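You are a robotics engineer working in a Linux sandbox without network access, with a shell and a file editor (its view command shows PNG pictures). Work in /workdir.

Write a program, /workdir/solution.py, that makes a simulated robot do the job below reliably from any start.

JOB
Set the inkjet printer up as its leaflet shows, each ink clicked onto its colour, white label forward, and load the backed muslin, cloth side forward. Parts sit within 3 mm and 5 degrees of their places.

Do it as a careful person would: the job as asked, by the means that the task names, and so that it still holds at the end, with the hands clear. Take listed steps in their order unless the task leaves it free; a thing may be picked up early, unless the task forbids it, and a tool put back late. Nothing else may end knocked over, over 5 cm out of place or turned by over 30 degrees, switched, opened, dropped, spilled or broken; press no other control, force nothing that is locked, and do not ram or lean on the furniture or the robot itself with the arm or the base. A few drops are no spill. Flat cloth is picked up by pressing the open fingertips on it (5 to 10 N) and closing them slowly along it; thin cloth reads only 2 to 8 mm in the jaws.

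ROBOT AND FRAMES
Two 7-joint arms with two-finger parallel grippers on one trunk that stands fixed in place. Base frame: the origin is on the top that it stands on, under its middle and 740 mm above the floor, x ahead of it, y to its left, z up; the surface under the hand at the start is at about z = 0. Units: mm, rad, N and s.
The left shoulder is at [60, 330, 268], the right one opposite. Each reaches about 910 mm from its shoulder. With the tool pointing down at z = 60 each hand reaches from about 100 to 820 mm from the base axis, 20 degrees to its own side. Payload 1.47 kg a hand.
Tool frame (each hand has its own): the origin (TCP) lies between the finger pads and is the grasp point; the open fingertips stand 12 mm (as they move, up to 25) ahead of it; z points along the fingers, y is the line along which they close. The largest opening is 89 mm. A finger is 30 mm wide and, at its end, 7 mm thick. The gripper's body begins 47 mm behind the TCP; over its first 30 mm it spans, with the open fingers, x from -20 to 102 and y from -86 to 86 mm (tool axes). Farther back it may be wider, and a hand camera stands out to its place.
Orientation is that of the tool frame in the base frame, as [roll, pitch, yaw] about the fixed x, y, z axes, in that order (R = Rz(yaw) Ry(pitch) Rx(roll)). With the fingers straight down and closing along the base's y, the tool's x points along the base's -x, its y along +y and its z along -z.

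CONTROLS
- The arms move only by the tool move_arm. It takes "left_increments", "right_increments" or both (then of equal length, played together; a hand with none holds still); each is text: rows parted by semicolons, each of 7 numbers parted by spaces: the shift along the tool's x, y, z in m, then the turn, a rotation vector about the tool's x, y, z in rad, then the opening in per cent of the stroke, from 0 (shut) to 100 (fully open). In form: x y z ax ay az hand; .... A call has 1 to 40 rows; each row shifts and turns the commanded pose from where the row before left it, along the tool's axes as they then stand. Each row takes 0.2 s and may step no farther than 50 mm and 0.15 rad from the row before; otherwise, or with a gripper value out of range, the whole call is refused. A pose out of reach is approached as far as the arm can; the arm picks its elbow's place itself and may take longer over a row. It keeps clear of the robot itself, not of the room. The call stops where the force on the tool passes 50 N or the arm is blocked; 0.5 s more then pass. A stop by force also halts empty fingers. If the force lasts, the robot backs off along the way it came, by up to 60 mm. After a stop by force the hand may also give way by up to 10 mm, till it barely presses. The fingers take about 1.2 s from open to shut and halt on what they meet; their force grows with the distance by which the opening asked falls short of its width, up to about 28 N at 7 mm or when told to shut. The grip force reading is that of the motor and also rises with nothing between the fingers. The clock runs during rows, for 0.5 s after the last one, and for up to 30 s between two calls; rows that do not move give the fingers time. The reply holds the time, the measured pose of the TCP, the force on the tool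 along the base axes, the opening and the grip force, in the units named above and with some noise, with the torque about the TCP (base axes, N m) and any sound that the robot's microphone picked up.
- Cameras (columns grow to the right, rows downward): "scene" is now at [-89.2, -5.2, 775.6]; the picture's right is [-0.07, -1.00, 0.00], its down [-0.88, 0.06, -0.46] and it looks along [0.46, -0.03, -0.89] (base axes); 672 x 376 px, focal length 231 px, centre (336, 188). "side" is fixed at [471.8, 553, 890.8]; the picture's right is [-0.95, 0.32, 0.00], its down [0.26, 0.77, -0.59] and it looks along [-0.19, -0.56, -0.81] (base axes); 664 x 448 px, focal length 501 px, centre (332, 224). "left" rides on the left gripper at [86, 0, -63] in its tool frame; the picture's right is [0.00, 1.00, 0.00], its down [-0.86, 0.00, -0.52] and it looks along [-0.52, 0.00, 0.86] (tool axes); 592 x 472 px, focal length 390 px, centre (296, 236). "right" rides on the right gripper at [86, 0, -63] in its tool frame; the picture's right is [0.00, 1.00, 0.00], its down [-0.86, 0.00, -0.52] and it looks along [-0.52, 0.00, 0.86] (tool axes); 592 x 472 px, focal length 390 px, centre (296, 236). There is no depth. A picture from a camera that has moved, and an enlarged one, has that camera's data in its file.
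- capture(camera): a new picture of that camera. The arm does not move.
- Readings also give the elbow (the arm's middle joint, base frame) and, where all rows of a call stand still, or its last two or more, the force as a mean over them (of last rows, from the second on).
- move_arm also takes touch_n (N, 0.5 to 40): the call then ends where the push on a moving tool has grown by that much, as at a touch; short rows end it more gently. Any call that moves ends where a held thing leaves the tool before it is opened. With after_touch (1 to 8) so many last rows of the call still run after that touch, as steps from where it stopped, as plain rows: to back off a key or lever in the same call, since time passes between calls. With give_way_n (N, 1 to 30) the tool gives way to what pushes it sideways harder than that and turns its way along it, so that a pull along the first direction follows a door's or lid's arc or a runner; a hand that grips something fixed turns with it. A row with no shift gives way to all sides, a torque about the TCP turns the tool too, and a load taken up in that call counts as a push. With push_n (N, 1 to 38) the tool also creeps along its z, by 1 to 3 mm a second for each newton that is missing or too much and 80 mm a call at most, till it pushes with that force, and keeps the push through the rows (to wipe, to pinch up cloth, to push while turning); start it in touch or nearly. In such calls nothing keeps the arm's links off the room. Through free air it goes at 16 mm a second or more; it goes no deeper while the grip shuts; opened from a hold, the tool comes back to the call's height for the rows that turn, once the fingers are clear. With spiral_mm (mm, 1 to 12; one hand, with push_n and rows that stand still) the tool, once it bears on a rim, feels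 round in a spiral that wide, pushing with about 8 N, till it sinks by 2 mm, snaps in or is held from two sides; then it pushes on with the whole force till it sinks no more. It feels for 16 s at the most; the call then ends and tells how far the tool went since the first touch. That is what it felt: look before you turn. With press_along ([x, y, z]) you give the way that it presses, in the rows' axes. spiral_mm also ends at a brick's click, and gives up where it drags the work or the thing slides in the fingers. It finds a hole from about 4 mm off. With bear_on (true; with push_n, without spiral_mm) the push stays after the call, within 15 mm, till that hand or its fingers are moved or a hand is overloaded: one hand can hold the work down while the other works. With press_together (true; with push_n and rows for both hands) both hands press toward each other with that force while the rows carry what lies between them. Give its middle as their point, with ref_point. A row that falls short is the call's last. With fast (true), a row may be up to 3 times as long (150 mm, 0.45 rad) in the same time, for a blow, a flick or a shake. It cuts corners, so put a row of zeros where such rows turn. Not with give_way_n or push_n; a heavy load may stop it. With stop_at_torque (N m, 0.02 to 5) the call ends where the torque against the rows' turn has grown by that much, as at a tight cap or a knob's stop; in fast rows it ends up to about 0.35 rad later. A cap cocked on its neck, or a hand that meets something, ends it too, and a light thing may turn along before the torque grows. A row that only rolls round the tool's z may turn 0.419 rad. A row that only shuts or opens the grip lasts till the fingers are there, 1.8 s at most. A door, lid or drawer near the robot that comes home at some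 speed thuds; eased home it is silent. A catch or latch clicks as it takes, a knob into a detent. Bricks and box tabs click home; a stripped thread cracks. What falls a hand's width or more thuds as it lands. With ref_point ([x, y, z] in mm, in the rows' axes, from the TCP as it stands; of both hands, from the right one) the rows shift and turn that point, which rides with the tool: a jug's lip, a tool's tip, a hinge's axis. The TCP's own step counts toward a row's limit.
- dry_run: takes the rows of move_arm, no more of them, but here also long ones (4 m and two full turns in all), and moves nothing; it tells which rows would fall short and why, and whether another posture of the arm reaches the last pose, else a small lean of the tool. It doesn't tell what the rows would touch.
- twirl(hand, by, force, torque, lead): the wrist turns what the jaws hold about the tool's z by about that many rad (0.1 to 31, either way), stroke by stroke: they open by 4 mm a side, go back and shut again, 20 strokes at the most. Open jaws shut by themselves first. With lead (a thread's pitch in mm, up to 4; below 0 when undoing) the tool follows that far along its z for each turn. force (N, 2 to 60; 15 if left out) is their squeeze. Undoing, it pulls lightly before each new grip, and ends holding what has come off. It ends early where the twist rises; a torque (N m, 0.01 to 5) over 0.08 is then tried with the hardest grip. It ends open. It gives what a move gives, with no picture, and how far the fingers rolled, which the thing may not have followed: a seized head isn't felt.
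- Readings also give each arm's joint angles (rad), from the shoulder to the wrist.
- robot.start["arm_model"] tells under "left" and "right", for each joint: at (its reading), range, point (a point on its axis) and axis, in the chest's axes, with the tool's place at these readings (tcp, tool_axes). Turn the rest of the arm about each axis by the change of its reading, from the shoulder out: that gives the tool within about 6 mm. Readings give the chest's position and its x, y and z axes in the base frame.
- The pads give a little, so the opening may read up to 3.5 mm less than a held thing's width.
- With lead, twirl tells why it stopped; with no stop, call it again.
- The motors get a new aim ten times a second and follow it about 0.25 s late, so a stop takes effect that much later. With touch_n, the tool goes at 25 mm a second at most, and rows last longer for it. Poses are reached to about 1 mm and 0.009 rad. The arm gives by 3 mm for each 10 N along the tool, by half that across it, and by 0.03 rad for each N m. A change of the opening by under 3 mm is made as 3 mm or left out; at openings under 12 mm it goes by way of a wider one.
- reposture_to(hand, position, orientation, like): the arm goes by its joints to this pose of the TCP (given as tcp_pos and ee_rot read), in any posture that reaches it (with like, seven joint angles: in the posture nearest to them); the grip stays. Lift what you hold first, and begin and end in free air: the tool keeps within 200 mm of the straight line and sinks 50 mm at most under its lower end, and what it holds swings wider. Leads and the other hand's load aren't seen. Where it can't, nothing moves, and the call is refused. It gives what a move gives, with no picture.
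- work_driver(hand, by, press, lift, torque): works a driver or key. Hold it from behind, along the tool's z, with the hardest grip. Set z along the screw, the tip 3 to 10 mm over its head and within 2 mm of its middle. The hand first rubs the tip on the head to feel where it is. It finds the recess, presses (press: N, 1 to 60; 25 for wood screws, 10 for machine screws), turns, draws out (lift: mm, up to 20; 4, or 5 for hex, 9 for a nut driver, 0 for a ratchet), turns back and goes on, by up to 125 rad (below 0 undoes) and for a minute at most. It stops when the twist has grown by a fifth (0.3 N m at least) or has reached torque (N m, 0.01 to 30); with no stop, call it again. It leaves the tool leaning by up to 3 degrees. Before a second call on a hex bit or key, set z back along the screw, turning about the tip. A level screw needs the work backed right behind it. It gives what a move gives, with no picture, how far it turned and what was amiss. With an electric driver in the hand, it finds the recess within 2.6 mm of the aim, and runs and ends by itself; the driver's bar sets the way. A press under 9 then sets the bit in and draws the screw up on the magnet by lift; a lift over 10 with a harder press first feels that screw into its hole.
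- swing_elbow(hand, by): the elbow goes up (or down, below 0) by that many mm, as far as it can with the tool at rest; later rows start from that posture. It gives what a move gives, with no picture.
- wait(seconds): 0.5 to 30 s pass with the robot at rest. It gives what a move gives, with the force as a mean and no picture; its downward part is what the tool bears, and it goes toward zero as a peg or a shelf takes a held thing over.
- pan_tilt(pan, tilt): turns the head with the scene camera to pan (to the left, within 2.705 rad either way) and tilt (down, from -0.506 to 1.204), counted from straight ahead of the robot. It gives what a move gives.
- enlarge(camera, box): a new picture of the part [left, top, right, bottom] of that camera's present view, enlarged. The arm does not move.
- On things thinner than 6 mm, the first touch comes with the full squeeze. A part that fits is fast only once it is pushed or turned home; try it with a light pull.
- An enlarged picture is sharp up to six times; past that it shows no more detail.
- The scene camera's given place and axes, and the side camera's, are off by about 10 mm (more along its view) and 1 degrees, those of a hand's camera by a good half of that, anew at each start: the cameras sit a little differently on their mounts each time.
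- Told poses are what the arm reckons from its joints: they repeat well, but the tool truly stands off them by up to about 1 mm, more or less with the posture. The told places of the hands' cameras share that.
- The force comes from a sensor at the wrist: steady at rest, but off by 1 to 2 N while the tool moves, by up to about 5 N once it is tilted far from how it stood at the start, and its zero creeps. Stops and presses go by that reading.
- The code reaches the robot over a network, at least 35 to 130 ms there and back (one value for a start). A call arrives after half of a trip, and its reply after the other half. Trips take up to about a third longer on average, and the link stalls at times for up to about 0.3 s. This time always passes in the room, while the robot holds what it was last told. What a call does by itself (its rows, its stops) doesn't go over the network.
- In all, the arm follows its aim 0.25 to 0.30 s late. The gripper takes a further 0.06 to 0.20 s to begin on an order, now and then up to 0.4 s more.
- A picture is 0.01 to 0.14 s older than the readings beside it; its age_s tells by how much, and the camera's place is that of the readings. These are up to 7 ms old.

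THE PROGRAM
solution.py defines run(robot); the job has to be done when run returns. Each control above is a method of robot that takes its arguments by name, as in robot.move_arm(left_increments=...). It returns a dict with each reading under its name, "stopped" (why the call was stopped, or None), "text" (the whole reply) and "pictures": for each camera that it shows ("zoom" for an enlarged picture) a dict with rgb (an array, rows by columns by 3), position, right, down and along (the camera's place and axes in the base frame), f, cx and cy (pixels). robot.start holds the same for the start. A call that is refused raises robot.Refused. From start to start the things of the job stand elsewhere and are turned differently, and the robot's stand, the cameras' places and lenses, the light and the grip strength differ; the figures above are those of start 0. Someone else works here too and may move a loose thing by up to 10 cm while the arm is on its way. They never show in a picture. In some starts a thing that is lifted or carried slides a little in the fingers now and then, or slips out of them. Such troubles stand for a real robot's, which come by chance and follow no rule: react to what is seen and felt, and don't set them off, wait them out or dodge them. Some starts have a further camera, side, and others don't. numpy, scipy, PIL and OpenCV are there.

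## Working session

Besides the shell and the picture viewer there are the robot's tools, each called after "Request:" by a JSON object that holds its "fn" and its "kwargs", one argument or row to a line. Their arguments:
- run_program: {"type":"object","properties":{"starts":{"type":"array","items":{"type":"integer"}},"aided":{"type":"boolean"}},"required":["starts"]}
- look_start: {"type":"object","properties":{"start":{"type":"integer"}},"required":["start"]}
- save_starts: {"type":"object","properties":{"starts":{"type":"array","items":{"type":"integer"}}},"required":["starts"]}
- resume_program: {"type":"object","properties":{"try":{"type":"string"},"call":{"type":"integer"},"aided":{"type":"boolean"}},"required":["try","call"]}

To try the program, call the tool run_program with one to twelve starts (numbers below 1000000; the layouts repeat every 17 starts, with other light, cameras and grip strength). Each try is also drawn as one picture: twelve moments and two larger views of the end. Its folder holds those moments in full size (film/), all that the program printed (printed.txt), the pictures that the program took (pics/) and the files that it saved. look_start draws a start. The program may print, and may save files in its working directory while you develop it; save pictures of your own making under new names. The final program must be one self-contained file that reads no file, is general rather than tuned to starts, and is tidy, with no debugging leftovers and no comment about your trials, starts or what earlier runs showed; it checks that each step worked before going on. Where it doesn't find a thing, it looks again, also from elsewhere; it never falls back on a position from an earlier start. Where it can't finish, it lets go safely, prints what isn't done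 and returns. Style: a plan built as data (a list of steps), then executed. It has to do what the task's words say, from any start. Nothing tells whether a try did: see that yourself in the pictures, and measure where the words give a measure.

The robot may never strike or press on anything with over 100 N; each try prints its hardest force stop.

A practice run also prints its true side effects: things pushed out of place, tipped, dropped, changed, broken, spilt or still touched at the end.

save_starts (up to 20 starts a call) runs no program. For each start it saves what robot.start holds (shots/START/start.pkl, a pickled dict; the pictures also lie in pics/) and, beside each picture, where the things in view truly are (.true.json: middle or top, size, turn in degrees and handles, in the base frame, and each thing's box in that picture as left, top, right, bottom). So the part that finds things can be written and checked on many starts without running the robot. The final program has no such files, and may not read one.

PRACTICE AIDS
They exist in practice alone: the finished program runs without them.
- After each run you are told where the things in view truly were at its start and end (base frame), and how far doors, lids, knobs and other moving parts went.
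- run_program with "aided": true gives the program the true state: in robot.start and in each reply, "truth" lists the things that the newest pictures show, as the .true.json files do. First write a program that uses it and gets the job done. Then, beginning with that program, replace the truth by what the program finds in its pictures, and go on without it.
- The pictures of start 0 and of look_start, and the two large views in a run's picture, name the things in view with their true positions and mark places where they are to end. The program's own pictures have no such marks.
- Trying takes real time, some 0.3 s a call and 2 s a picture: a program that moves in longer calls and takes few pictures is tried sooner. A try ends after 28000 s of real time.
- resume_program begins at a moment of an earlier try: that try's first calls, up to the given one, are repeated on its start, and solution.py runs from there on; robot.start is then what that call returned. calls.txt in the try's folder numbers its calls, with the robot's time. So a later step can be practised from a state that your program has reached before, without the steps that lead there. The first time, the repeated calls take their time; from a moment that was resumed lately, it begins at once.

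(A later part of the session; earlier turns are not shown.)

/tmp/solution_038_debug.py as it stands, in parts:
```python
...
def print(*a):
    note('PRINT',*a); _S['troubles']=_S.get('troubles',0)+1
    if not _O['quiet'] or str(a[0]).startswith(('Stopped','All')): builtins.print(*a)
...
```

Request:
{"fn": "run_program", "kwargs": {
  "starts": [80,81,82,83,84,85,86,87,88,89,90,91]
}}

```text
start 80: the program ran to its end; ended at 1957 s after 1362 calls; force stops 0; side effects: none; picture: runs/039_start80/film.png
truly, at the start (base frame, mm): inkjet printer middle [292.0, -23.0, 48.0], turned -93.0 degrees; feed roller middle [440.0, -330.0, 22.0], turned -90.0 degrees; waste ink pad middle [238.0, -329.0, 28.0], turned -29.0 degrees; print head middle [370.0, -290.0, 17.0], turned -90.0 degrees; printer cover middle [277.0, 270.0, 16.0], turned -90.0 degrees; sheet support middle [440.0, 270.0, 59.0], turned -90.0 degrees; backed muslin sheet middle [392.0, 270.0, 80.0], turned -90.0 degrees; black ink cartridge middle [303.0, -260.0, 26.0], turned -90.0 degrees; grey ink cartridge middle [144.0, -244.0, 7.0], turned -178.0 degrees; blue ink cartridge middle [303.0, -330.0, 26.0], turned -90.0 degrees; pink ink cartridge middle [79.0, -435.0, 7.0], turned 11.0 degrees; yellow ink cartridge middle [287.0, -406.0, 13.0], turned 65.0 degrees; red ink cartridge middle [239.0, -252.0, 13.0], turned 37.0 degrees; ink tank board middle [335.0, -330.0, 15.0], turned -90.0 degrees; printer leaflet middle [613.0, -366.0, 133.0], turned -89.0 degrees; printer cover board middle [335.0, 270.0, 17.0], turned -90.0 degrees
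truly, at the end (base frame, mm): inkjet printer middle [292.0, -23.0, 48.0], turned -93.0 degrees; feed roller middle [314.0, -24.0, 66.0], turned -93.0 degrees; waste ink pad middle [253.0, -93.0, 56.0], turned 87.0 degrees; print head middle [258.0, 13.0, 48.0], turned -93.0 degrees; printer cover middle [275.0, -22.0, 100.0], turned -93.0 degrees; sheet support middle [376.0, -26.0, 121.0], turned -92.0 degrees; backed muslin sheet middle [359.0, -26.0, 124.0], turned -93.0 degrees; black ink cartridge middle [260.0, 58.0, 62.0], turned -92.0 degrees; grey ink cartridge middle [259.0, 40.0, 62.0], turned -93.0 degrees; blue ink cartridge middle [258.0, 22.0, 62.0], turned -92.0 degrees; yellow ink cartridge middle [257.0, -14.0, 62.0], turned -92.0 degrees; red ink cartridge middle [256.0, -32.0, 62.0], turned -93.0 degrees; green t-shirt middle [326.0, -612.0, 32.0], its own corners (two of the hem, then the upper outer ends) [[331.0, -691.0, 1.0], [322.0, -619.0, 1.0], [424.0, -562.0, 1.0], [249.0, -667.0, 1.0]], the middle of its top edge [348.0, -528.0, 5.0], 20% lying open; ink tank board middle [333.0, -330.0, 15.0], turned -90.0 degrees
print head: the print head slipped out of the fingers
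pink ink: the fingers missed the ink cartridge
All steps are done.

start 81: the program ran to its end; ended at 1911 s after 1289 calls; force stops 0; side effects: none; picture: runs/039_start81/film.png
truly, at the start (base frame, mm): inkjet printer middle [285.0, -74.0, 48.0], turned -86.0 degrees; feed roller middle [440.0, -380.0, 22.0], turned -90.0 degrees; waste ink pad middle [315.0, -443.0, 28.0], turned -62.0 degrees; print head middle [370.0, -340.0, 17.0], turned -90.0 degrees; printer cover middle [277.0, 220.0, 16.0], turned -90.0 degrees; sheet support middle [440.0, 220.0, 59.0], turned -90.0 degrees; backed muslin sheet middle [392.0, 220.0, 80.0], turned -90.0 degrees; black ink cartridge middle [275.0, -311.0, 13.0], turned 59.0 degrees; grey ink cartridge middle [224.0, -416.0, 13.0], turned 9.0 degrees; blue ink cartridge middle [309.0, -368.0, 13.0], turned 61.0 degrees; pink ink cartridge middle [124.0, -547.0, 7.0], turned -67.0 degrees; yellow ink cartridge middle [90.0, -472.0, 7.0], turned 60.0 degrees; red ink cartridge middle [275.0, -556.0, 7.0], turned -168.0 degrees; printer cover board middle [335.0, 220.0, 17.0], turned -90.0 degrees; green t-shirt middle [326.0, -662.0, 32.0], its own corners (two of the hem, then the upper outer ends) [[330.0, -741.0, 1.0], [322.0, -669.0, 1.0], [424.0, -613.0, 1.0], [249.0, -717.0, 1.0]], the middle of its top edge [348.0, -578.0, 5.0], 20% lying open; printer leaflet middle [592.0, -349.0, 133.0], turned -90.0 degrees
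truly, at the end (base frame, mm): inkjet printer middle [285.0, -74.0, 48.0], turned -86.0 degrees; feed roller middle [307.0, -72.0, 66.0], turned -86.0 degrees; waste ink pad middle [254.0, -149.0, 56.0], turned 94.0 degrees; print head middle [246.0, -42.0, 48.0], turned -86.0 degrees; printer cover middle [267.0, -75.0, 100.0], turned 94.0 degrees; sheet support middle [369.0, -68.0, 121.0], turned -86.0 degrees; backed muslin sheet middle [350.0, -69.0, 124.0], turned -85.0 degrees; black ink cartridge middle [242.0, 3.0, 62.0], turned -86.0 degrees; grey ink cartridge middle [243.0, -15.0, 62.0], turned -86.0 degrees; blue ink cartridge middle [245.0, -33.0, 62.0], turned -86.0 degrees; pink ink cartridge middle [246.0, -51.0, 62.0], turned -85.0 degrees; yellow ink cartridge middle [248.0, -69.0, 62.0], turned -86.0 degrees; red ink cartridge middle [249.0, -87.0, 62.0], turned -86.0 degrees; green t-shirt middle [326.0, -662.0, 32.0], its own corners (two of the hem, then the upper outer ends) [[330.0, -741.0, 1.0], [322.0, -669.0, 1.0], [424.0, -613.0, 1.0], [249.0, -717.0, 1.0]], the middle of its top edge [348.0, -578.0, 5.0], 20% lying open; ink tank board middle [334.0, -380.0, 15.0], turned -90.0 degrees
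All steps are done.

start 82: the program ran to its end; ended at 2035 s after 1313 calls; force stops 0; side effects: none; picture: runs/039_start82/film.png
truly, at the start (base frame, mm): inkjet printer middle [269.0, -14.0, 48.0], turned 159.0 degrees; feed roller middle [443.0, -324.0, 22.0], turned -91.0 degrees; waste ink pad middle [372.0, -393.0, 28.0], turned -91.0 degrees; print head middle [374.0, -283.0, 17.0], turned -91.0 degrees; printer cover middle [277.0, 270.0, 16.0], turned -90.0 degrees; sheet support middle [440.0, 270.0, 59.0], turned -90.0 degrees; backed muslin sheet middle [392.0, 270.0, 80.0], turned -90.0 degrees; black ink cartridge middle [308.0, -251.0, 26.0], turned -91.0 degrees; grey ink cartridge middle [155.0, -411.0, 7.0], turned -176.0 degrees; blue ink cartridge middle [307.0, -289.0, 13.0], turned 79.0 degrees; pink ink cartridge middle [234.0, -345.0, 13.0], turned 63.0 degrees; yellow ink cartridge middle [242.0, -267.0, 13.0], turned 98.0 degrees; red ink cartridge middle [263.0, -521.0, 7.0], turned 107.0 degrees; printer leaflet middle [620.0, -349.0, 133.0], turned -90.0 degrees; ink tank board middle [338.0, -322.0, 15.0], turned -91.0 degrees; green t-shirt middle [326.0, -612.0, 32.0], its own corners (two of the hem, then the upper outer ends) [[331.0, -691.0, 1.0], [322.0, -619.0, 1.0], [424.0, -562.0, 1.0], [249.0, -667.0, 1.0]], the middle of its top edge [348.0, -528.0, 5.0], 20% lying open
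truly, at the end (base frame, mm): inkjet printer middle [269.0, -14.0, 48.0], turned 159.0 degrees; feed roller middle [262.0, -35.0, 66.0], turned 159.0 degrees; waste ink pad middle [215.0, 46.0, 56.0], turned 159.0 degrees; print head middle [314.0, 6.0, 48.0], turned 159.0 degrees; printer cover middle [276.0, 4.0, 102.0], turned 159.0 degrees; sheet support middle [239.0, -92.0, 121.0], turned -21.0 degrees; backed muslin sheet middle [245.0, -76.0, 124.0], turned 159.0 degrees; black ink cartridge middle [356.0, -10.0, 62.0], turned 159.0 degrees; grey ink cartridge middle [340.0, -3.0, 62.0], turned 159.0 degrees; blue ink cartridge middle [323.0, 3.0, 62.0], turned 159.0 degrees; pink ink cartridge middle [306.0, 10.0, 62.0], turned 159.0 degrees; yellow ink cartridge middle [289.0, 16.0, 62.0], turned 159.0 degrees; red ink cartridge middle [272.0, 23.0, 62.0], turned 159.0 degrees; green t-shirt middle [326.0, -612.0, 32.0], its own corners (two of the hem, then the upper outer ends) [[331.0, -691.0, 1.0], [322.0, -619.0, 1.0], [424.0, -562.0, 1.0], [249.0, -667.0, 1.0]], the middle of its top edge [348.0, -528.0, 5.0], 20% lying open; ink tank board middle [338.0, -322.0, 15.0], turned -91.0 degrees
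muslin sheet: the muslin sheet slipped out of the fingers
All steps are done.

start 83: the program ran to its end; ended at 2919 s after 1884 calls; force stops 1, the hardest at 50 N; side effects: none; picture: runs/039_start83/film.png
truly, at the start (base frame, mm): inkjet printer middle [291.0, -38.0, 48.0], turned -92.0 degrees; feed roller middle [390.0, -330.0, 22.0], turned -90.0 degrees; waste ink pad middle [320.0, -400.0, 28.0], turned -90.0 degrees; print head middle [320.0, -290.0, 17.0], turned -90.0 degrees; printer cover middle [227.0, 270.0, 16.0], turned -90.0 degrees; sheet support middle [390.0, 270.0, 59.0], turned -90.0 degrees; backed muslin sheet middle [342.0, 270.0, 80.0], turned -90.0 degrees; black ink cartridge middle [253.0, -260.0, 26.0], turned -90.0 degrees; grey ink cartridge middle [185.0, -260.0, 26.0], turned -90.0 degrees; blue ink cartridge middle [244.0, -352.0, 13.0], turned -47.0 degrees; pink ink cartridge middle [91.0, -445.0, 7.0], turned -144.0 degrees; yellow ink cartridge middle [226.0, -418.0, 13.0], turned 88.0 degrees; red ink cartridge middle [184.0, -501.0, 7.0], turned 91.0 degrees; green t-shirt middle [276.0, -612.0, 32.0], its own corners (two of the hem, then the upper outer ends) [[281.0, -691.0, 1.0], [272.0, -619.0, 1.0], [374.0, -563.0, 1.0], [199.0, -667.0, 1.0]], the middle of its top edge [298.0, -528.0, 5.0], 20% lying open
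truly, at the end (base frame, mm): inkjet printer middle [291.0, -38.0, 48.0], turned -92.0 degrees; feed roller middle [313.0, -39.0, 66.0], turned -92.0 degrees; waste ink pad middle [252.0, -109.0, 56.0], turned -92.0 degrees; print head middle [257.0, -2.0, 48.0], turned -92.0 degrees; printer cover middle [274.0, -38.0, 100.0], turned -92.0 degrees; sheet support middle [375.0, -42.0, 121.0], turned -93.0 degrees; backed muslin sheet middle [357.0, -41.0, 124.0], turned -92.0 degrees; black ink cartridge middle [259.0, 43.0, 62.0], turned -92.0 degrees; grey ink cartridge middle [258.0, 25.0, 62.0], turned -92.0 degrees; blue ink cartridge middle [257.0, 7.0, 62.0], turned -92.0 degrees; yellow ink cartridge middle [256.0, -29.0, 62.0], turned -92.0 degrees; green t-shirt middle [276.0, -612.0, 32.0], its own corners (two of the hem, then the upper outer ends) [[281.0, -691.0, 1.0], [272.0, -619.0, 1.0], [374.0, -563.0, 1.0], [199.0, -667.0, 1.0]], the middle of its top edge [298.0, -528.0, 5.0], 20% lying open; ink tank board middle [284.0, -330.0, 15.0], turned -90.0 degrees
blue ink: the fingers missed the ink cartridge
blue ink: the spot was not free
blue ink: the ink cartridge slipped out of the fingers
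pink ink: the ink cartridge slipped out of the fingers
yellow ink: the ink cartridge slipped out of the fingers
yellow ink: the ink cartridge slipped out of the fingers
yellow ink: the ink cartridge slipped out of the fingers
cover: the right hand fell short: None
cover: the right arm refused a move: it found no way there; nothing moved
All steps are done.

start 84: the program ran to its end; ended at 1690 s after 1116 calls; force stops 0; side effects: none; picture: runs/039_start84/film.png
truly, at the start (base frame, mm): inkjet printer middle [341.0, -30.0, 48.0], turned -84.0 degrees; feed roller middle [440.0, -330.0, 22.0], turned -90.0 degrees; waste ink pad middle [370.0, -400.0, 28.0], turned -90.0 degrees; print head middle [370.0, -290.0, 17.0], turned -90.0 degrees; printer cover middle [277.0, 270.0, 16.0], turned -90.0 degrees; sheet support middle [440.0, 270.0, 59.0], turned -90.0 degrees; backed muslin sheet middle [392.0, 270.0, 80.0], turned -90.0 degrees; black ink cartridge middle [292.0, -273.0, 13.0], turned 58.0 degrees; grey ink cartridge middle [139.0, -413.0, 7.0], turned 98.0 degrees; blue ink cartridge middle [303.0, -330.0, 26.0], turned -90.0 degrees; pink ink cartridge middle [155.0, -245.0, 20.0], turned 171.0 degrees; yellow ink cartridge middle [281.0, -487.0, 7.0], turned -1.0 degrees; red ink cartridge middle [225.0, -392.0, 13.0], turned -24.0 degrees; printer leaflet middle [618.0, -331.0, 133.0], turned -91.0 degrees; ink tank board middle [335.0, -330.0, 15.0], turned -90.0 degrees; green t-shirt middle [326.0, -612.0, 32.0], its own corners (two of the hem, then the upper outer ends) [[331.0, -691.0, 1.0], [322.0, -619.0, 1.0], [424.0, -562.0, 1.0], [249.0, -667.0, 1.0]], the middle of its top edge [348.0, -528.0, 5.0],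 20% lying open
truly, at the end (base frame, mm): inkjet printer middle [341.0, -30.0, 48.0], turned -84.0 degrees; feed roller middle [363.0, -27.0, 66.0], turned -84.0 degrees; waste ink pad middle [312.0, -105.0, 56.0], turned -84.0 degrees; print head middle [301.0, 2.0, 48.0], turned -84.0 degrees; printer cover middle [323.0, -31.0, 100.0], turned 96.0 degrees; sheet support middle [425.0, -22.0, 121.0], turned -84.0 degrees; backed muslin sheet middle [406.0, -23.0, 124.0], turned -84.0 degrees; black ink cartridge middle [297.0, 46.0, 62.0], turned -84.0 degrees; grey ink cartridge middle [299.0, 29.0, 62.0], turned -84.0 degrees; blue ink cartridge middle [301.0, 11.0, 62.0], turned -84.0 degrees; pink ink cartridge middle [302.0, -7.0, 62.0], turned -84.0 degrees; yellow ink cartridge middle [304.0, -25.0, 62.0], turned -84.0 degrees; red ink cartridge middle [306.0, -43.0, 62.0], turned -84.0 degrees; green t-shirt middle [326.0, -612.0, 32.0], its own corners (two of the hem, then the upper outer ends) [[331.0, -691.0, 1.0], [322.0, -619.0, 1.0], [424.0, -562.0, 1.0], [249.0, -667.0, 1.0]], the middle of its top edge [348.0, -528.0, 5.0], 20% lying open; ink tank board middle [334.0, -330.0, 15.0], turned -90.0 degrees
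All steps are done.

start 85: the program ran to its end; ended at 1710 s after 1184 calls; force stops 0; side effects: none; picture: runs/039_start85/film.png
truly, at the start (base frame, mm): inkjet printer middle [305.0, -24.0, 48.0], turned 2.0 degrees; feed roller middle [436.0, -333.0, 22.0], turned -95.0 degrees; waste ink pad middle [154.0, -418.0, 22.0], turned -153.0 degrees; print head middle [371.0, -287.0, 17.0], turned -95.0 degrees; printer cover middle [282.0, 264.0, 16.0], turned -91.0 degrees; sheet support middle [445.0, 261.0, 59.0], turned -91.0 degrees; backed muslin sheet middle [397.0, 262.0, 80.0], turned -91.0 degrees; black ink cartridge middle [306.0, -252.0, 26.0], turned -95.0 degrees; grey ink cartridge middle [239.0, -246.0, 26.0], turned -95.0 degrees; blue ink cartridge middle [291.0, -282.0, 13.0], turned 62.0 degrees; pink ink cartridge middle [254.0, -473.0, 7.0], turned -66.0 degrees; yellow ink cartridge middle [294.0, -391.0, 26.0], turned -95.0 degrees; red ink cartridge middle [222.0, -373.0, 13.0], turned 95.0 degrees; ink tank board middle [332.0, -324.0, 15.0], turned -95.0 degrees; printer leaflet middle [605.0, -342.0, 133.0], turned -90.0 degrees; printer cover board middle [340.0, 263.0, 17.0], turned -91.0 degrees
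truly, at the end (base frame, mm): inkjet printer middle [305.0, -24.0, 48.0], turned 2.0 degrees; feed roller middle [305.0, -1.0, 66.0], turned 2.0 degrees; waste ink pad middle [379.0, -57.0, 56.0], turned 2.0 degrees; print head middle [272.0, -61.0, 48.0], turned 2.0 degrees; printer cover middle [305.0, -41.0, 100.0], turned 2.0 degrees; sheet support middle [302.0, 60.0, 121.0], turned 2.0 degrees; backed muslin sheet middle [302.0, 43.0, 124.0], turned 2.0 degrees; black ink cartridge middle [227.0, -63.0, 62.0], turned 1.0 degrees; grey ink cartridge middle [245.0, -62.0, 62.0], turned 1.0 degrees; blue ink cartridge middle [263.0, -62.0, 62.0], turned 2.0 degrees; pink ink cartridge middle [281.0, -61.0, 62.0], turned 2.0 degrees; yellow ink cartridge middle [299.0, -61.0, 62.0], turned 2.0 degrees; red ink cartridge middle [317.0, -60.0, 62.0], turned 2.0 degrees; green t-shirt middle [326.0, -612.0, 32.0], its own corners (two of the hem, then the upper outer ends) [[331.0, -691.0, 1.0], [322.0, -619.0, 1.0], [424.0, -562.0, 1.0], [249.0, -667.0, 1.0]], the middle of its top edge [348.0, -528.0, 5.0], 20% lying open; ink tank board middle [332.0, -324.0, 15.0], turned -95.0 degrees
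All steps are done.

start 86: the program ran to its end; ended at 1852 s after 1262 calls; force stops 0; side effects: none; picture: runs/039_start86/film.png
truly, at the start (base frame, mm): inkjet printer middle [280.0, 166.0, 48.0], turned -90.0 degrees; feed roller middle [444.0, -126.0, 22.0], turned -89.0 degrees; waste ink pad middle [247.0, -130.0, 28.0], turned -8.0 degrees; print head middle [374.0, -88.0, 17.0], turned -89.0 degrees; printer cover middle [277.0, 470.0, 16.0], turned -90.0 degrees; sheet support middle [440.0, 470.0, 59.0], turned -90.0 degrees; backed muslin sheet middle [392.0, 470.0, 80.0], turned -90.0 degrees; black ink cartridge middle [306.0, -59.0, 26.0], turned -89.0 degrees; grey ink cartridge middle [170.0, -52.0, 7.0], turned -56.0 degrees; blue ink cartridge middle [308.0, -129.0, 26.0], turned -89.0 degrees; pink ink cartridge middle [121.0, -213.0, 7.0], turned 129.0 degrees; yellow ink cartridge middle [351.0, -209.0, 13.0], turned 19.0 degrees; red ink cartridge middle [239.0, -198.0, 13.0], turned 87.0 degrees; ink tank board middle [340.0, -129.0, 15.0], turned -89.0 degrees; printer leaflet middle [615.0, -152.0, 133.0], turned -90.0 degrees
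truly, at the end (base frame, mm): inkjet printer middle [280.0, 166.0, 48.0], turned -90.0 degrees; feed roller middle [302.0, 166.0, 66.0], turned -90.0 degrees; waste ink pad middle [243.0, 94.0, 56.0], turned 90.0 degrees; print head middle [244.0, 201.0, 48.0], turned -90.0 degrees; printer cover middle [263.0, 166.0, 100.0], turned 90.0 degrees; sheet support middle [364.0, 165.0, 121.0], turned 90.0 degrees; backed muslin sheet middle [345.0, 166.0, 124.0], turned -90.0 degrees; black ink cartridge middle [244.0, 246.0, 62.0], turned -90.0 degrees; grey ink cartridge middle [244.0, 228.0, 62.0], turned -90.0 degrees; blue ink cartridge middle [244.0, 210.0, 62.0], turned -90.0 degrees; pink ink cartridge middle [244.0, 192.0, 62.0], turned -90.0 degrees; yellow ink cartridge middle [244.0, 174.0, 62.0], turned -90.0 degrees; red ink cartridge middle [244.0, 156.0, 62.0], turned -90.0 degrees; green t-shirt middle [326.0, -412.0, 32.0], its own corners (two of the hem, then the upper outer ends) [[331.0, -491.0, 1.0], [322.0, -419.0, 1.0], [424.0, -362.0, 1.0], [249.0, -467.0, 1.0]], the middle of its top edge [348.0, -328.0, 5.0], 20% lying open; printer cover board middle [335.0, 470.0, 17.0], turned -90.0 degrees
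red ink: the ink cartridge slipped out of the fingers
All steps are done.

start 87: the program ran to its end; ended at 1816 s after 1203 calls; force stops 0; side effects: none; picture: runs/039_start87/film.png
truly, at the start (base frame, mm): inkjet printer middle [321.0, -27.0, 48.0], turned -85.0 degrees; feed roller middle [440.0, -330.0, 22.0], turned -90.0 degrees; waste ink pad middle [370.0, -400.0, 28.0], turned -90.0 degrees; print head middle [370.0, -290.0, 17.0], turned -90.0 degrees; printer cover middle [282.0, 272.0, 16.0], turned -91.0 degrees; sheet support middle [445.0, 269.0, 59.0], turned -91.0 degrees; backed muslin sheet middle [397.0, 270.0, 80.0], turned -91.0 degrees; black ink cartridge middle [303.0, -260.0, 26.0], turned -90.0 degrees; grey ink cartridge middle [151.0, -414.0, 7.0], turned 4.0 degrees; blue ink cartridge middle [303.0, -330.0, 26.0], turned -90.0 degrees; pink ink cartridge middle [293.0, -474.0, 20.0], turned 95.0 degrees; yellow ink cartridge middle [257.0, -371.0, 13.0], turned -21.0 degrees; red ink cartridge middle [232.0, -258.0, 13.0], turned 82.0 degrees; printer leaflet middle [607.0, -331.0, 133.0], turned -92.0 degrees; green t-shirt middle [326.0, -612.0, 32.0], its own corners (two of the hem, then the upper outer ends) [[331.0, -691.0, 1.0], [322.0, -619.0, 1.0], [424.0, -562.0, 1.0], [249.0, -667.0, 1.0]], the middle of its top edge [348.0, -528.0, 5.0], 20% lying open; ink tank board middle [335.0, -330.0, 15.0], turned -90.0 degrees
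truly, at the end (base frame, mm): inkjet printer middle [321.0, -27.0, 48.0], turned -85.0 degrees; feed roller middle [343.0, -24.0, 66.0], turned -84.0 degrees; waste ink pad middle [292.0, -102.0, 56.0], turned -84.0 degrees; print head middle [282.0, 4.0, 48.0], turned -84.0 degrees; printer cover middle [305.0, -29.0, 100.0], turned 96.0 degrees; sheet support middle [405.0, -19.0, 121.0], turned -85.0 degrees; backed muslin sheet middle [386.0, -20.0, 124.0], turned -84.0 degrees; black ink cartridge middle [278.0, 49.0, 62.0], turned -84.0 degrees; grey ink cartridge middle [280.0, 31.0, 62.0], turned -85.0 degrees; blue ink cartridge middle [282.0, 13.0, 62.0], turned -84.0 degrees; pink ink cartridge middle [283.0, -5.0, 62.0], turned -85.0 degrees; yellow ink cartridge middle [285.0, -23.0, 62.0], turned -85.0 degrees; red ink cartridge middle [287.0, -41.0, 62.0], turned -84.0 degrees; green t-shirt middle [326.0, -612.0, 32.0], its own corners (two of the hem, then the upper outer ends) [[331.0, -691.0, 1.0], [322.0, -619.0, 1.0], [424.0, -562.0, 1.0], [249.0, -667.0, 1.0]], the middle of its top edge [348.0, -528.0, 5.0], 20% lying open; ink tank board middle [334.0, -330.0, 15.0], turned -90.0 degrees
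print head: the print head slipped out of the fingers
print head: the print head slipped out of the fingers
pink ink: the ink cartridge slipped out of the fingers
All steps are done.

start 88: the program ran to its end; ended at 2107 s after 1382 calls; force stops 1, the hardest at 50 N; side effects: none; picture: runs/039_start88/film.png
truly, at the start (base frame, mm): inkjet printer middle [298.0, 161.0, 48.0], turned -91.0 degrees; feed roller middle [440.0, -130.0, 22.0], turned -90.0 degrees; waste ink pad middle [370.0, -200.0, 28.0], turned -90.0 degrees; print head middle [370.0, -90.0, 17.0], turned -90.0 degrees; printer cover middle [277.0, 470.0, 16.0], turned -90.0 degrees; sheet support middle [440.0, 470.0, 59.0], turned -90.0 degrees; backed muslin sheet middle [392.0, 470.0, 80.0], turned -90.0 degrees; black ink cartridge middle [303.0, -60.0, 26.0], turned -90.0 degrees; grey ink cartridge middle [102.0, -52.0, 7.0], turned 92.0 degrees; blue ink cartridge middle [307.0, -177.0, 13.0], turned -9.0 degrees; pink ink cartridge middle [254.0, -140.0, 13.0], turned 9.0 degrees; yellow ink cartridge middle [171.0, -232.0, 7.0], turned -129.0 degrees; red ink cartridge middle [234.0, -70.0, 13.0], turned 96.0 degrees; printer leaflet middle [599.0, -85.0, 133.0], turned -87.0 degrees; ink tank board middle [335.0, -130.0, 15.0], turned -90.0 degrees; printer cover board middle [335.0, 470.0, 17.0], turned -90.0 degrees
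truly, at the end (base frame, mm): inkjet printer middle [298.0, 161.0, 48.0], turned -91.0 degrees; feed roller middle [320.0, 159.0, 66.0], turned -91.0 degrees; waste ink pad middle [261.0, 89.0, 56.0], turned -91.0 degrees; print head middle [262.0, 196.0, 48.0], turned -91.0 degrees; printer cover middle [282.0, 161.0, 100.0], turned 89.0 degrees; sheet support middle [383.0, 159.0, 121.0], turned 89.0 degrees; backed muslin sheet middle [365.0, 160.0, 124.0], turned -91.0 degrees; black ink cartridge middle [263.0, 241.0, 62.0], turned -91.0 degrees; grey ink cartridge middle [263.0, 223.0, 62.0], turned -91.0 degrees; blue ink cartridge middle [263.0, 205.0, 62.0], turned -91.0 degrees; pink ink cartridge middle [262.0, 187.0, 62.0], turned -91.0 degrees; yellow ink cartridge middle [262.0, 169.0, 62.0], turned -91.0 degrees; red ink cartridge middle [262.0, 151.0, 62.0], turned -91.0 degrees; green t-shirt middle [326.0, -412.0, 32.0], its own corners (two of the hem, then the upper outer ends) [[330.0, -491.0, 1.0], [322.0, -419.0, 1.0], [424.0, -363.0, 1.0], [249.0, -467.0, 1.0]], the middle of its top edge [348.0, -328.0, 5.0], 20% lying open; printer cover board middle [336.0, 470.0, 17.0], turned -90.0 degrees
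blue ink: the ink cartridge slipped out of the fingers
pink ink: the fingers missed the ink cartridge
All steps are done.

start 89: the program ran to its end; ended at 1892 s after 1275 calls; force stops 1, the hardest at 50 N; side effects: none; picture: runs/039_start89/film.png
truly, at the start (base frame, mm): inkjet printer middle [338.0, -40.0, 48.0], turned -88.0 degrees; feed roller middle [440.0, -330.0, 22.0], turned -90.0 degrees; waste ink pad middle [369.0, -421.0, 28.0], turned -139.0 degrees; print head middle [370.0, -290.0, 17.0], turned -90.0 degrees; printer cover middle [278.0, 268.0, 16.0], turned -89.0 degrees; sheet support middle [441.0, 270.0, 59.0], turned -89.0 degrees; backed muslin sheet middle [394.0, 269.0, 80.0], turned -89.0 degrees; black ink cartridge middle [313.0, -250.0, 13.0], turned -157.0 degrees; grey ink cartridge middle [233.0, -288.0, 13.0], turned -72.0 degrees; blue ink cartridge middle [303.0, -330.0, 26.0], turned -90.0 degrees; pink ink cartridge middle [109.0, -503.0, 7.0], turned -44.0 degrees; yellow ink cartridge middle [280.0, -429.0, 13.0], turned 103.0 degrees; red ink cartridge middle [232.0, -395.0, 13.0], turned 21.0 degrees; printer leaflet middle [590.0, -351.0, 133.0], turned -89.0 degrees; ink tank board middle [335.0, -330.0, 15.0], turned -90.0 degrees; green t-shirt middle [326.0, -612.0, 32.0], its own corners (two of the hem, then the upper outer ends) [[331.0, -691.0, 1.0], [322.0, -619.0, 1.0], [424.0, -562.0, 1.0], [249.0, -667.0, 1.0]], the middle of its top edge [348.0, -528.0, 5.0], 20% lying open
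truly, at the end (base frame, mm): inkjet printer middle [338.0, -40.0, 48.0], turned -88.0 degrees; feed roller middle [359.0, -39.0, 66.0], turned -88.0 degrees; waste ink pad middle [305.0, -113.0, 56.0], turned -88.0 degrees; print head middle [301.0, -6.0, 48.0], turned -88.0 degrees; printer cover middle [321.0, -41.0, 100.0], turned -88.0 degrees; sheet support middle [422.0, -37.0, 121.0], turned -88.0 degrees; backed muslin sheet middle [404.0, -37.0, 124.0], turned -87.0 degrees; black ink cartridge middle [299.0, 39.0, 62.0], turned -88.0 degrees; blue ink cartridge middle [300.0, 3.0, 62.0], turned -87.0 degrees; pink ink cartridge middle [301.0, -15.0, 62.0], turned -88.0 degrees; yellow ink cartridge middle [302.0, -33.0, 62.0], turned -88.0 degrees; red ink cartridge middle [302.0, -51.0, 62.0], turned -87.0 degrees; green t-shirt middle [326.0, -612.0, 32.0], its own corners (two of the hem, then the upper outer ends) [[331.0, -691.0, 1.0], [322.0, -619.0, 1.0], [424.0, -562.0, 1.0], [249.0, -667.0, 1.0]], the middle of its top edge [348.0, -528.0, 5.0], 20% lying open; ink tank board middle [335.0, -330.0, 15.0], turned -90.0 degrees
All steps are done.

start 90: the program ran to its end; ended at 1854 s after 1246 calls; force stops 0; side effects: none; picture: runs/039_start90/film.png
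truly, at the start (base frame, mm): inkjet printer middle [307.0, 48.0, 48.0], turned -14.0 degrees; feed roller middle [440.0, -230.0, 22.0], turned -90.0 degrees; waste ink pad middle [232.0, -322.0, 28.0], turned -109.0 degrees; print head middle [370.0, -190.0, 17.0], turned -90.0 degrees; printer cover middle [276.0, 368.0, 16.0], turned -96.0 degrees; sheet support middle [438.0, 352.0, 59.0], turned -96.0 degrees; backed muslin sheet middle [391.0, 356.0, 80.0], turned -96.0 degrees; black ink cartridge middle [269.0, -176.0, 13.0], turned -58.0 degrees; grey ink cartridge middle [213.0, -237.0, 26.0], turned -9.0 degrees; blue ink cartridge middle [292.0, -260.0, 13.0], turned 88.0 degrees; pink ink cartridge middle [246.0, -256.0, 13.0], turned -10.0 degrees; yellow ink cartridge middle [328.0, -321.0, 13.0], turned 88.0 degrees; red ink cartridge middle [64.0, -224.0, 7.0], turned -87.0 degrees; printer leaflet middle [609.0, -188.0, 133.0], turned -92.0 degrees; ink tank board middle [335.0, -230.0, 15.0], turned -90.0 degrees; printer cover board middle [333.0, 362.0, 17.0], turned -96.0 degrees
truly, at the end (base frame, mm): inkjet printer middle [307.0, 48.0, 48.0], turned -14.0 degrees; feed roller middle [313.0, 70.0, 66.0], turned -14.0 degrees; waste ink pad middle [367.0, -4.0, 56.0], turned 166.0 degrees; print head middle [264.0, 22.0, 48.0], turned -14.0 degrees; printer cover middle [302.0, 32.0, 100.0], turned -14.0 degrees; sheet support middle [326.0, 128.0, 121.0], turned 166.0 degrees; backed muslin sheet middle [323.0, 112.0, 124.0], turned -14.0 degrees; black ink cartridge middle [220.0, 33.0, 62.0], turned -14.0 degrees; grey ink cartridge middle [238.0, 29.0, 62.0], turned -14.0 degrees; blue ink cartridge middle [255.0, 24.0, 62.0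], turned -14.0 degrees; pink ink cartridge middle [273.0, 20.0, 62.0], turned -14.0 degrees; yellow ink cartridge middle [290.0, 15.0, 62.0], turned -15.0 degrees; red ink cartridge middle [307.0, 11.0, 62.0], turned -14.0 degrees; green t-shirt middle [326.0, -512.0, 32.0], its own corners (two of the hem, then the upper outer ends) [[331.0, -591.0, 1.0], [322.0, -519.0, 1.0], [424.0, -462.0, 1.0], [249.0, -567.0, 1.0]], the middle of its top edge [348.0, -428.0, 5.0], 20% lying open; printer cover board middle [334.0, 362.0, 17.0], turned -96.0 degrees
All steps are done.

start 91: the program ran to its end; ended at 1984 s after 1368 calls; force stops 0; side effects: none; picture: runs/039_start91/film.png
truly, at the start (base frame, mm): inkjet printer middle [257.0, -179.0, 48.0], turned -85.0 degrees; feed roller middle [390.0, -480.0, 22.0], turned -90.0 degrees; waste ink pad middle [320.0, -550.0, 28.0], turned -90.0 degrees; print head middle [300.0, -459.0, 17.0], turned -180.0 degrees; printer cover middle [227.0, 120.0, 16.0], turned -90.0 degrees; sheet support middle [390.0, 120.0, 59.0], turned -90.0 degrees; backed muslin sheet middle [342.0, 120.0, 80.0], turned -90.0 degrees; black ink cartridge middle [253.0, -410.0, 26.0], turned -90.0 degrees; grey ink cartridge middle [160.0, -433.0, 26.0], turned -2.0 degrees; blue ink cartridge middle [238.0, -525.0, 13.0], turned -28.0 degrees; pink ink cartridge middle [189.0, -565.0, 13.0], turned 0.0 degrees; yellow ink cartridge middle [188.0, -501.0, 13.0], turned 66.0 degrees; red ink cartridge middle [84.0, -616.0, 7.0], turned -102.0 degrees; green t-shirt middle [276.0, -762.0, 32.0], its own corners (two of the hem, then the upper outer ends) [[281.0, -841.0, 1.0], [272.0, -769.0, 1.0], [374.0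, -713.0, 1.0], [199.0, -817.0, 1.0]], the middle of its top edge [298.0, -678.0, 5.0], 20% lying open; printer cover board middle [285.0, 120.0, 17.0], turned -90.0 degrees
truly, at the end (base frame, mm): inkjet printer middle [257.0, -179.0, 48.0], turned -85.0 degrees; feed roller middle [279.0, -177.0, 66.0], turned -84.0 degrees; waste ink pad middle [228.0, -254.0, 56.0], turned 95.0 degrees; print head middle [218.0, -148.0, 48.0], turned -85.0 degrees; printer cover middle [241.0, -180.0, 100.0], turned -85.0 degrees; sheet support middle [341.0, -171.0, 121.0], turned 95.0 degrees; backed muslin sheet middle [323.0, -173.0, 124.0], turned -85.0 degrees; black ink cartridge middle [213.0, -103.0, 62.0], turned -85.0 degrees; grey ink cartridge middle [215.0, -121.0, 62.0], turned -84.0 degrees; blue ink cartridge middle [217.0, -139.0, 62.0], turned -85.0 degrees; pink ink cartridge middle [219.0, -157.0, 62.0], turned -84.0 degrees; yellow ink cartridge middle [220.0, -175.0, 62.0], turned -84.0 degrees; red ink cartridge middle [222.0, -192.0, 62.0], turned -84.0 degrees; ink tank board middle [285.0, -480.0, 15.0], turned -90.0 degrees; printer leaflet middle [547.0, -462.0, 133.0], turned -93.0 degrees
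waste pad: the fingers met something on their way to the waste pad
All steps are done.
```

```bash
cd /workdir && ls runs | tail -14 && cmp solution.py /tmp/solution_tidy1.py && echo same; ls runs/039_start82 runs/039_start82/film; ls runs/039_start82/pics | tail -20
```

```text
038_start78
038_start79
039_start80
039_start81
039_start82
039_start83
039_start84
039_start85
039_start86
039_start87
039_start88
039_start89
039_start90
039_start91
same
runs/039_start82:
calls.txt
film
film.png
pics
printed.txt
solution.py

runs/039_start82/film:
00_0s.png
01_52s.png
02_95s.png
03_221s.png
04_346s.png
05_477s.png
06_734s.png
07_954s.png
08_1173s.png
09_1448s.png
10_1690s.png
11_2035s.png
877_zoom.json
877_zoom.png
883_right.json
883_right.png
896_right.json
896_right.png
909_zoom.json
909_zoom.png
912_zoom.json
912_zoom.png
921_left.json
921_left.png
935_left.json
935_left.png
941_left.json
941_left.png
991_zoom.json
991_zoom.png
994_zoom.json
994_zoom.png
```

View /workdir/runs/039_start82/film.png

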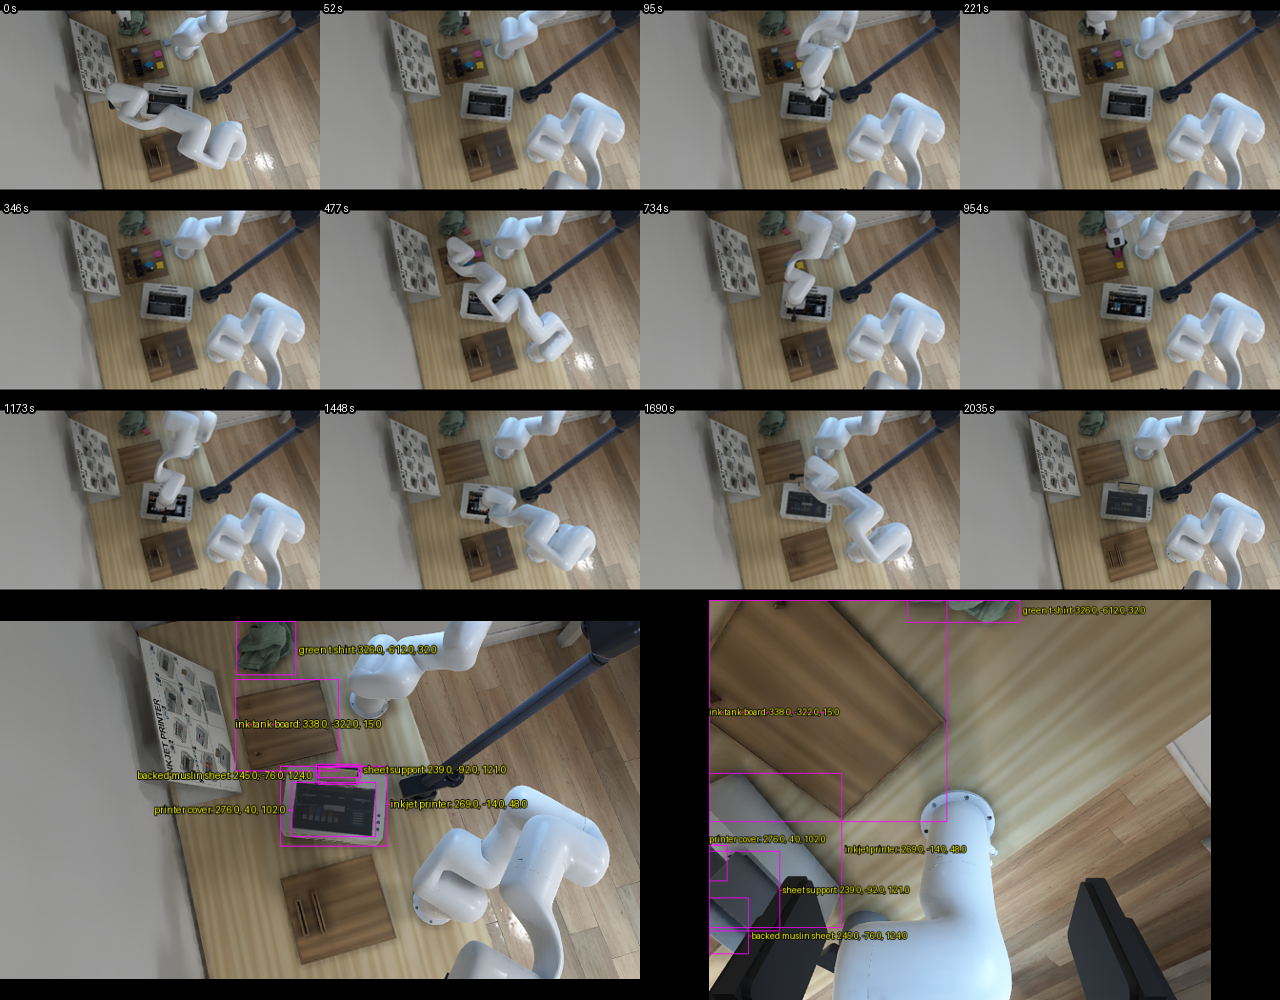

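```bash
cd /workdir && cat > /tmp/err.py <<'E'
import numpy as np
D={80:[(292,-23,-93),(314,-24,66),(253,-93,56),(258,13,48),(275,-22,100),(376,-26,121),(359,-26,124)],
81:[(285,-74,-86),(307,-72,66),(254,-149,56),(246,-42,48),(267,-75,100),(369,-68,121),(350,-69,124)],
82:[(269,-14,159),(262,-35,66),(215,46,56),(314,6,48),(276,4,102),(239,-92,121),(245,-76,124)],
83:[(291,-38,-92),(313,-39,66),(252,-109,56),(257,-2,48),(274,-38,100),(375,-42,121),(357,-41,124)],
84:[(341,-30,-84),(363,-27,66),(312,-105,56),(301,2,48),(323,-31,100),(425,-22,121),(406,-23,124)],
85:[(305,-24,2),(305,-1,66),(379,-57,56),(272,-61,48),(305,-41,100),(302,60,121),(302,43,124)],
86:[(280,166,-90),(302,166,66),(243,94,56),(244,201,48),(263,166,100),(364,165,121),(345,166,124)],
87:[(321,-27,-85),(343,-24,66),(292,-102,56),(282,4,48),(305,-29,100),(405,-19,121),(386,-20,124)],
88:[(298,161,-91),(320,159,66),(261,89,56),(262,196,48),(282,161,100),(383,159,121),(365,160,124)],
89:[(338,-40,-88),(359,-39,66),(305,-113,56),(301,-6,48),(321,-41,100),(422,-37,121),(404,-37,124)],
90:[(307,48,-14),(313,70,66),(367,-4,56),(264,22,48),(302,32,100),(326,128,121),(323,112,124)],
91:[(257,-179,-85),(279,-177,66),(228,-254,56),(218,-148,48),(241,-180,100),(341,-171,121),(323,-173,124)]}
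S=[(0,22,66),(72,-36,56),(-35,-36,48),(0,-17,100.4),(0,84,121),(0,64,124)]
for k,v in D.items():
    x,y,a=v[0];a=np.radians(a);R=np.array([[np.cos(a),np.sin(a),0],[-np.sin(a),np.cos(a),0],[0,0,1]])
    print(k,' | '.join('%4.1f %4.1f %4.1f'%tuple(R@(np.array(p)-(x,y,0))-s) for p,s in zip(v[1:],S)))
E
python3 /tmp/err.py; tail -n 260 runs/039_start82/calls.txt | cut -c1-170 | head -150
```

```text
80 -0.2  0.0  0.0 | -0.1  0.7  0.0 |  0.8  0.2  0.0 | -0.1 -0.0 -0.4 | -1.4  0.0  0.0 | -0.5  3.1  0.0
81 -0.5  0.1  0.0 |  0.7 -0.2  0.0 |  0.4 -0.7  0.0 | -0.3 -1.0 -0.4 | -0.1  0.2  0.0 | -0.5  1.2  0.0
82 -1.0  0.1  0.0 | -0.1 -0.7  0.0 |  0.2  1.2  0.0 | -0.1 -2.3  1.6 |  0.1 -0.4  0.0 |  0.2  2.5  0.0
83  0.2  0.0  0.0 |  0.3 -0.5  0.0 |  0.2  0.8  0.0 |  0.6  0.0 -0.4 |  1.1  0.1  0.0 |  0.7  2.1  0.0
84 -0.7  0.2  0.0 | -0.4 -0.7  0.0 | -1.0 -0.4  0.0 | -0.9 -1.0 -0.4 |  0.8  0.4  0.0 | -0.2  1.4  0.0
85  0.8  1.0  0.0 |  0.8  0.4  0.0 |  0.7  0.2  0.0 | -0.6  0.0 -0.4 | -0.1  0.1  0.0 | -0.7  3.1  0.0
86  0.0  0.0  0.0 |  0.0 -1.0  0.0 |  0.0  0.0  0.0 | -0.0  0.0 -0.4 |  1.0  0.0  0.0 |  0.0  1.0  0.0
87 -1.1  0.2  0.0 |  0.2  0.6  0.0 |  0.7 -0.1  0.0 |  0.6  0.9 -0.4 | -0.6  0.4  0.0 | -1.3  1.4  0.0
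88  1.6  0.0  0.0 |  0.6  0.3  0.0 |  0.6 -0.6  0.0 |  0.3  1.0 -0.4 |  0.5  1.0  0.0 | -0.2  3.0  0.0
89 -0.3 -1.0  0.0 | -0.2  0.5  0.0 | -0.3  0.2  0.0 |  0.4 -0.0 -0.4 | -0.1  0.1  0.0 | -0.7  2.1  0.0
90  0.5  0.8  0.0 | -1.2  0.1  0.0 | -0.4  0.4  0.0 | -1.0  0.3 -0.4 | -0.9 -1.8  0.0 |  0.0  2.0  0.0
91 -0.1  0.1  0.0 |  0.2  0.6  0.0 |  0.7 -0.1  0.0 | -0.4  1.0 -0.4 | -0.6  0.4  0.0 | -0.2  2.3  0.0
1053 1641.6 s move_arm
1054 1642.4 s move_arm
1055 1643.3 s move_arm
1056 1643.4 s dry_run
1057 1648.9 s move_arm
1058 1650.4 s move_arm
1059 1651.4 s move_arm
1060 1653.3 s move_arm
1061 1655.4 s reposture_to
1062 1656.5 s wait
1063 1657.8 s move_arm
1064 1657.9 s capture
1065 1660.5 s reposture_to
1066 1661.6 s wait
1067 1661.8 s capture
1068 1664.2 s reposture_to
1069 1665.3 s wait
1070 1667.0 s move_arm
1071 1667.8 s move_arm
1072 1668.7 s move_arm
1073 1669.5 s move_arm
1074 1671.2 s move_arm
1075 1672.0 s move_arm
1076 1672.9 s move_arm
1077 1673.8 s move_arm
1078 1674.6 s move_arm
1079 1683.3 s move_arm
1080 1684.2 s move_arm
1081 1685.0 s move_arm
1082 1685.9 s move_arm
1083 1686.8 s move_arm
1084 1688.9 s move_arm
1085 1690.2 s move_arm
1086 1691.2 s move_arm
1087 1692.9 s move_arm
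1088 1695.6 s reposture_to
1089 1697.6 s reposture_to
1090 1698.7 s wait
1091 1701.5 s reposture_to
1092 1702.6 s wait
1093 1702.7 s enlarge
1094 1707.0 s reposture_to
1095 1708.1 s wait
1096 1708.3 s enlarge
1097 1709.2 s dry_run
1098 1709.4 s dry_run
1099 1711.2 s move_arm
1100 1716.0 s reposture_to
1101 1717.2 s wait
1102 1717.3 s capture
1103 1718.2 s move_arm
1104 1719.0 s move_arm
1105 1719.9 s move_arm
1106 1720.8 s move_arm
1107 1720.9 s dry_run
1108 1726.3 s move_arm
1109 1727.8 s move_arm
1110 1728.9 s move_arm
1111 1730.5 s move_arm
1112 1731.8 s move_arm
1113 1732.8 s reposture_to
1114 1733.9 s wait
1115 1735.1 s move_arm
1116 1735.3 s capture
1117 1737.4 s move_arm
1118 1740.3 s reposture_to
1119 1741.4 s wait
1120 1741.5 s capture
1121 1743.6 s reposture_to
1122 1744.7 s wait
1123 1746.3 s move_arm
1124 1747.9 s move_arm
1125 1748.8 s move_arm
1126 1749.6 s move_arm
1127 1751.3 s move_arm
1128 1752.2 s move_arm
1129 1753.0 s move_arm
1130 1753.9 s move_arm
1131 1754.7 s move_arm
1132 1763.4 s move_arm
1133 1764.3 s move_arm
1134 1765.2 s move_arm
1135 1766.0 s move_arm
1136 1766.9 s move_arm
1137 1768.7 s move_arm
1138 1769.8 s move_arm
1139 1770.8 s move_arm
1140 1772.5 s move_arm
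1141 1774.4 s move_arm
1142 1775.9 s reposture_to
1143 1777.0 s wait
1144 1777.1 s enlarge
1145 1781.4 s reposture_to
1146 1782.5 s wait
1147 1782.7 s enlarge
1148 1783.7 s dry_run
1149 1783.8 s dry_run
1150 1785.7 s move_arm
1151 1790.5 s reposture_to
1152 1791.6 s wait
1153 1791.8 s capture
1154 1792.6 s move_arm
1155 1793.5 s move_arm
1156 1794.3 s move_arm
1157 1795.2 s move_arm
1158 1795.3 s dry_run
1159 1800.8 s move_arm
1160 1802.3 s move_arm
1161 1803.3 s move_arm
1162 1804.7 s move_arm
1163 1807.5 s reposture_to
1164 1808.7 s wait
1165 1810.7 s move_arm
1166 1814.2 s reposture_to
1167 1815.3 s wait
1168 1815.4 s capture
1169 1817.7 s reposture_to
1170 1818.8 s wait
1171 1818.9 s capture
1172 1821.1 s reposture_to
1173 1822.2 s wait
1174 1822.3 s capture
1175 1832.8 s reposture_to
1176 1833.9 s wait
1177 1834.0 s capture
1178 1835.7 s reposture_to
1179 1836.8 s wait
1180 1836.9 s capture
1181 1839.0 s reposture_to
1182 1840.1 s wait
1183 1840.2 s capture
1184 1842.0 s reposture_to
1185 1843.2 s wait
1186 1843.3 s capture
1187 1845.3 s reposture_to
1188 1846.4 s wait
1189 1846.5 s capture
1190 1853.5 s reposture_to
1191 1854.7 s wait
1192 1854.8 s enlarge
1193 1858.3 s reposture_to
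1194 1859.5 s wait
1195 1859.6 s enlarge
1196 1862.7 s reposture_to
1197 1863.8 s wait
1198 1864.0 s dry_run
1199 1864.1 s dry_run
1200 1866.3 s move_arm
1201 1868.5 s reposture_to
1202 1870.7 s reposture_to
```

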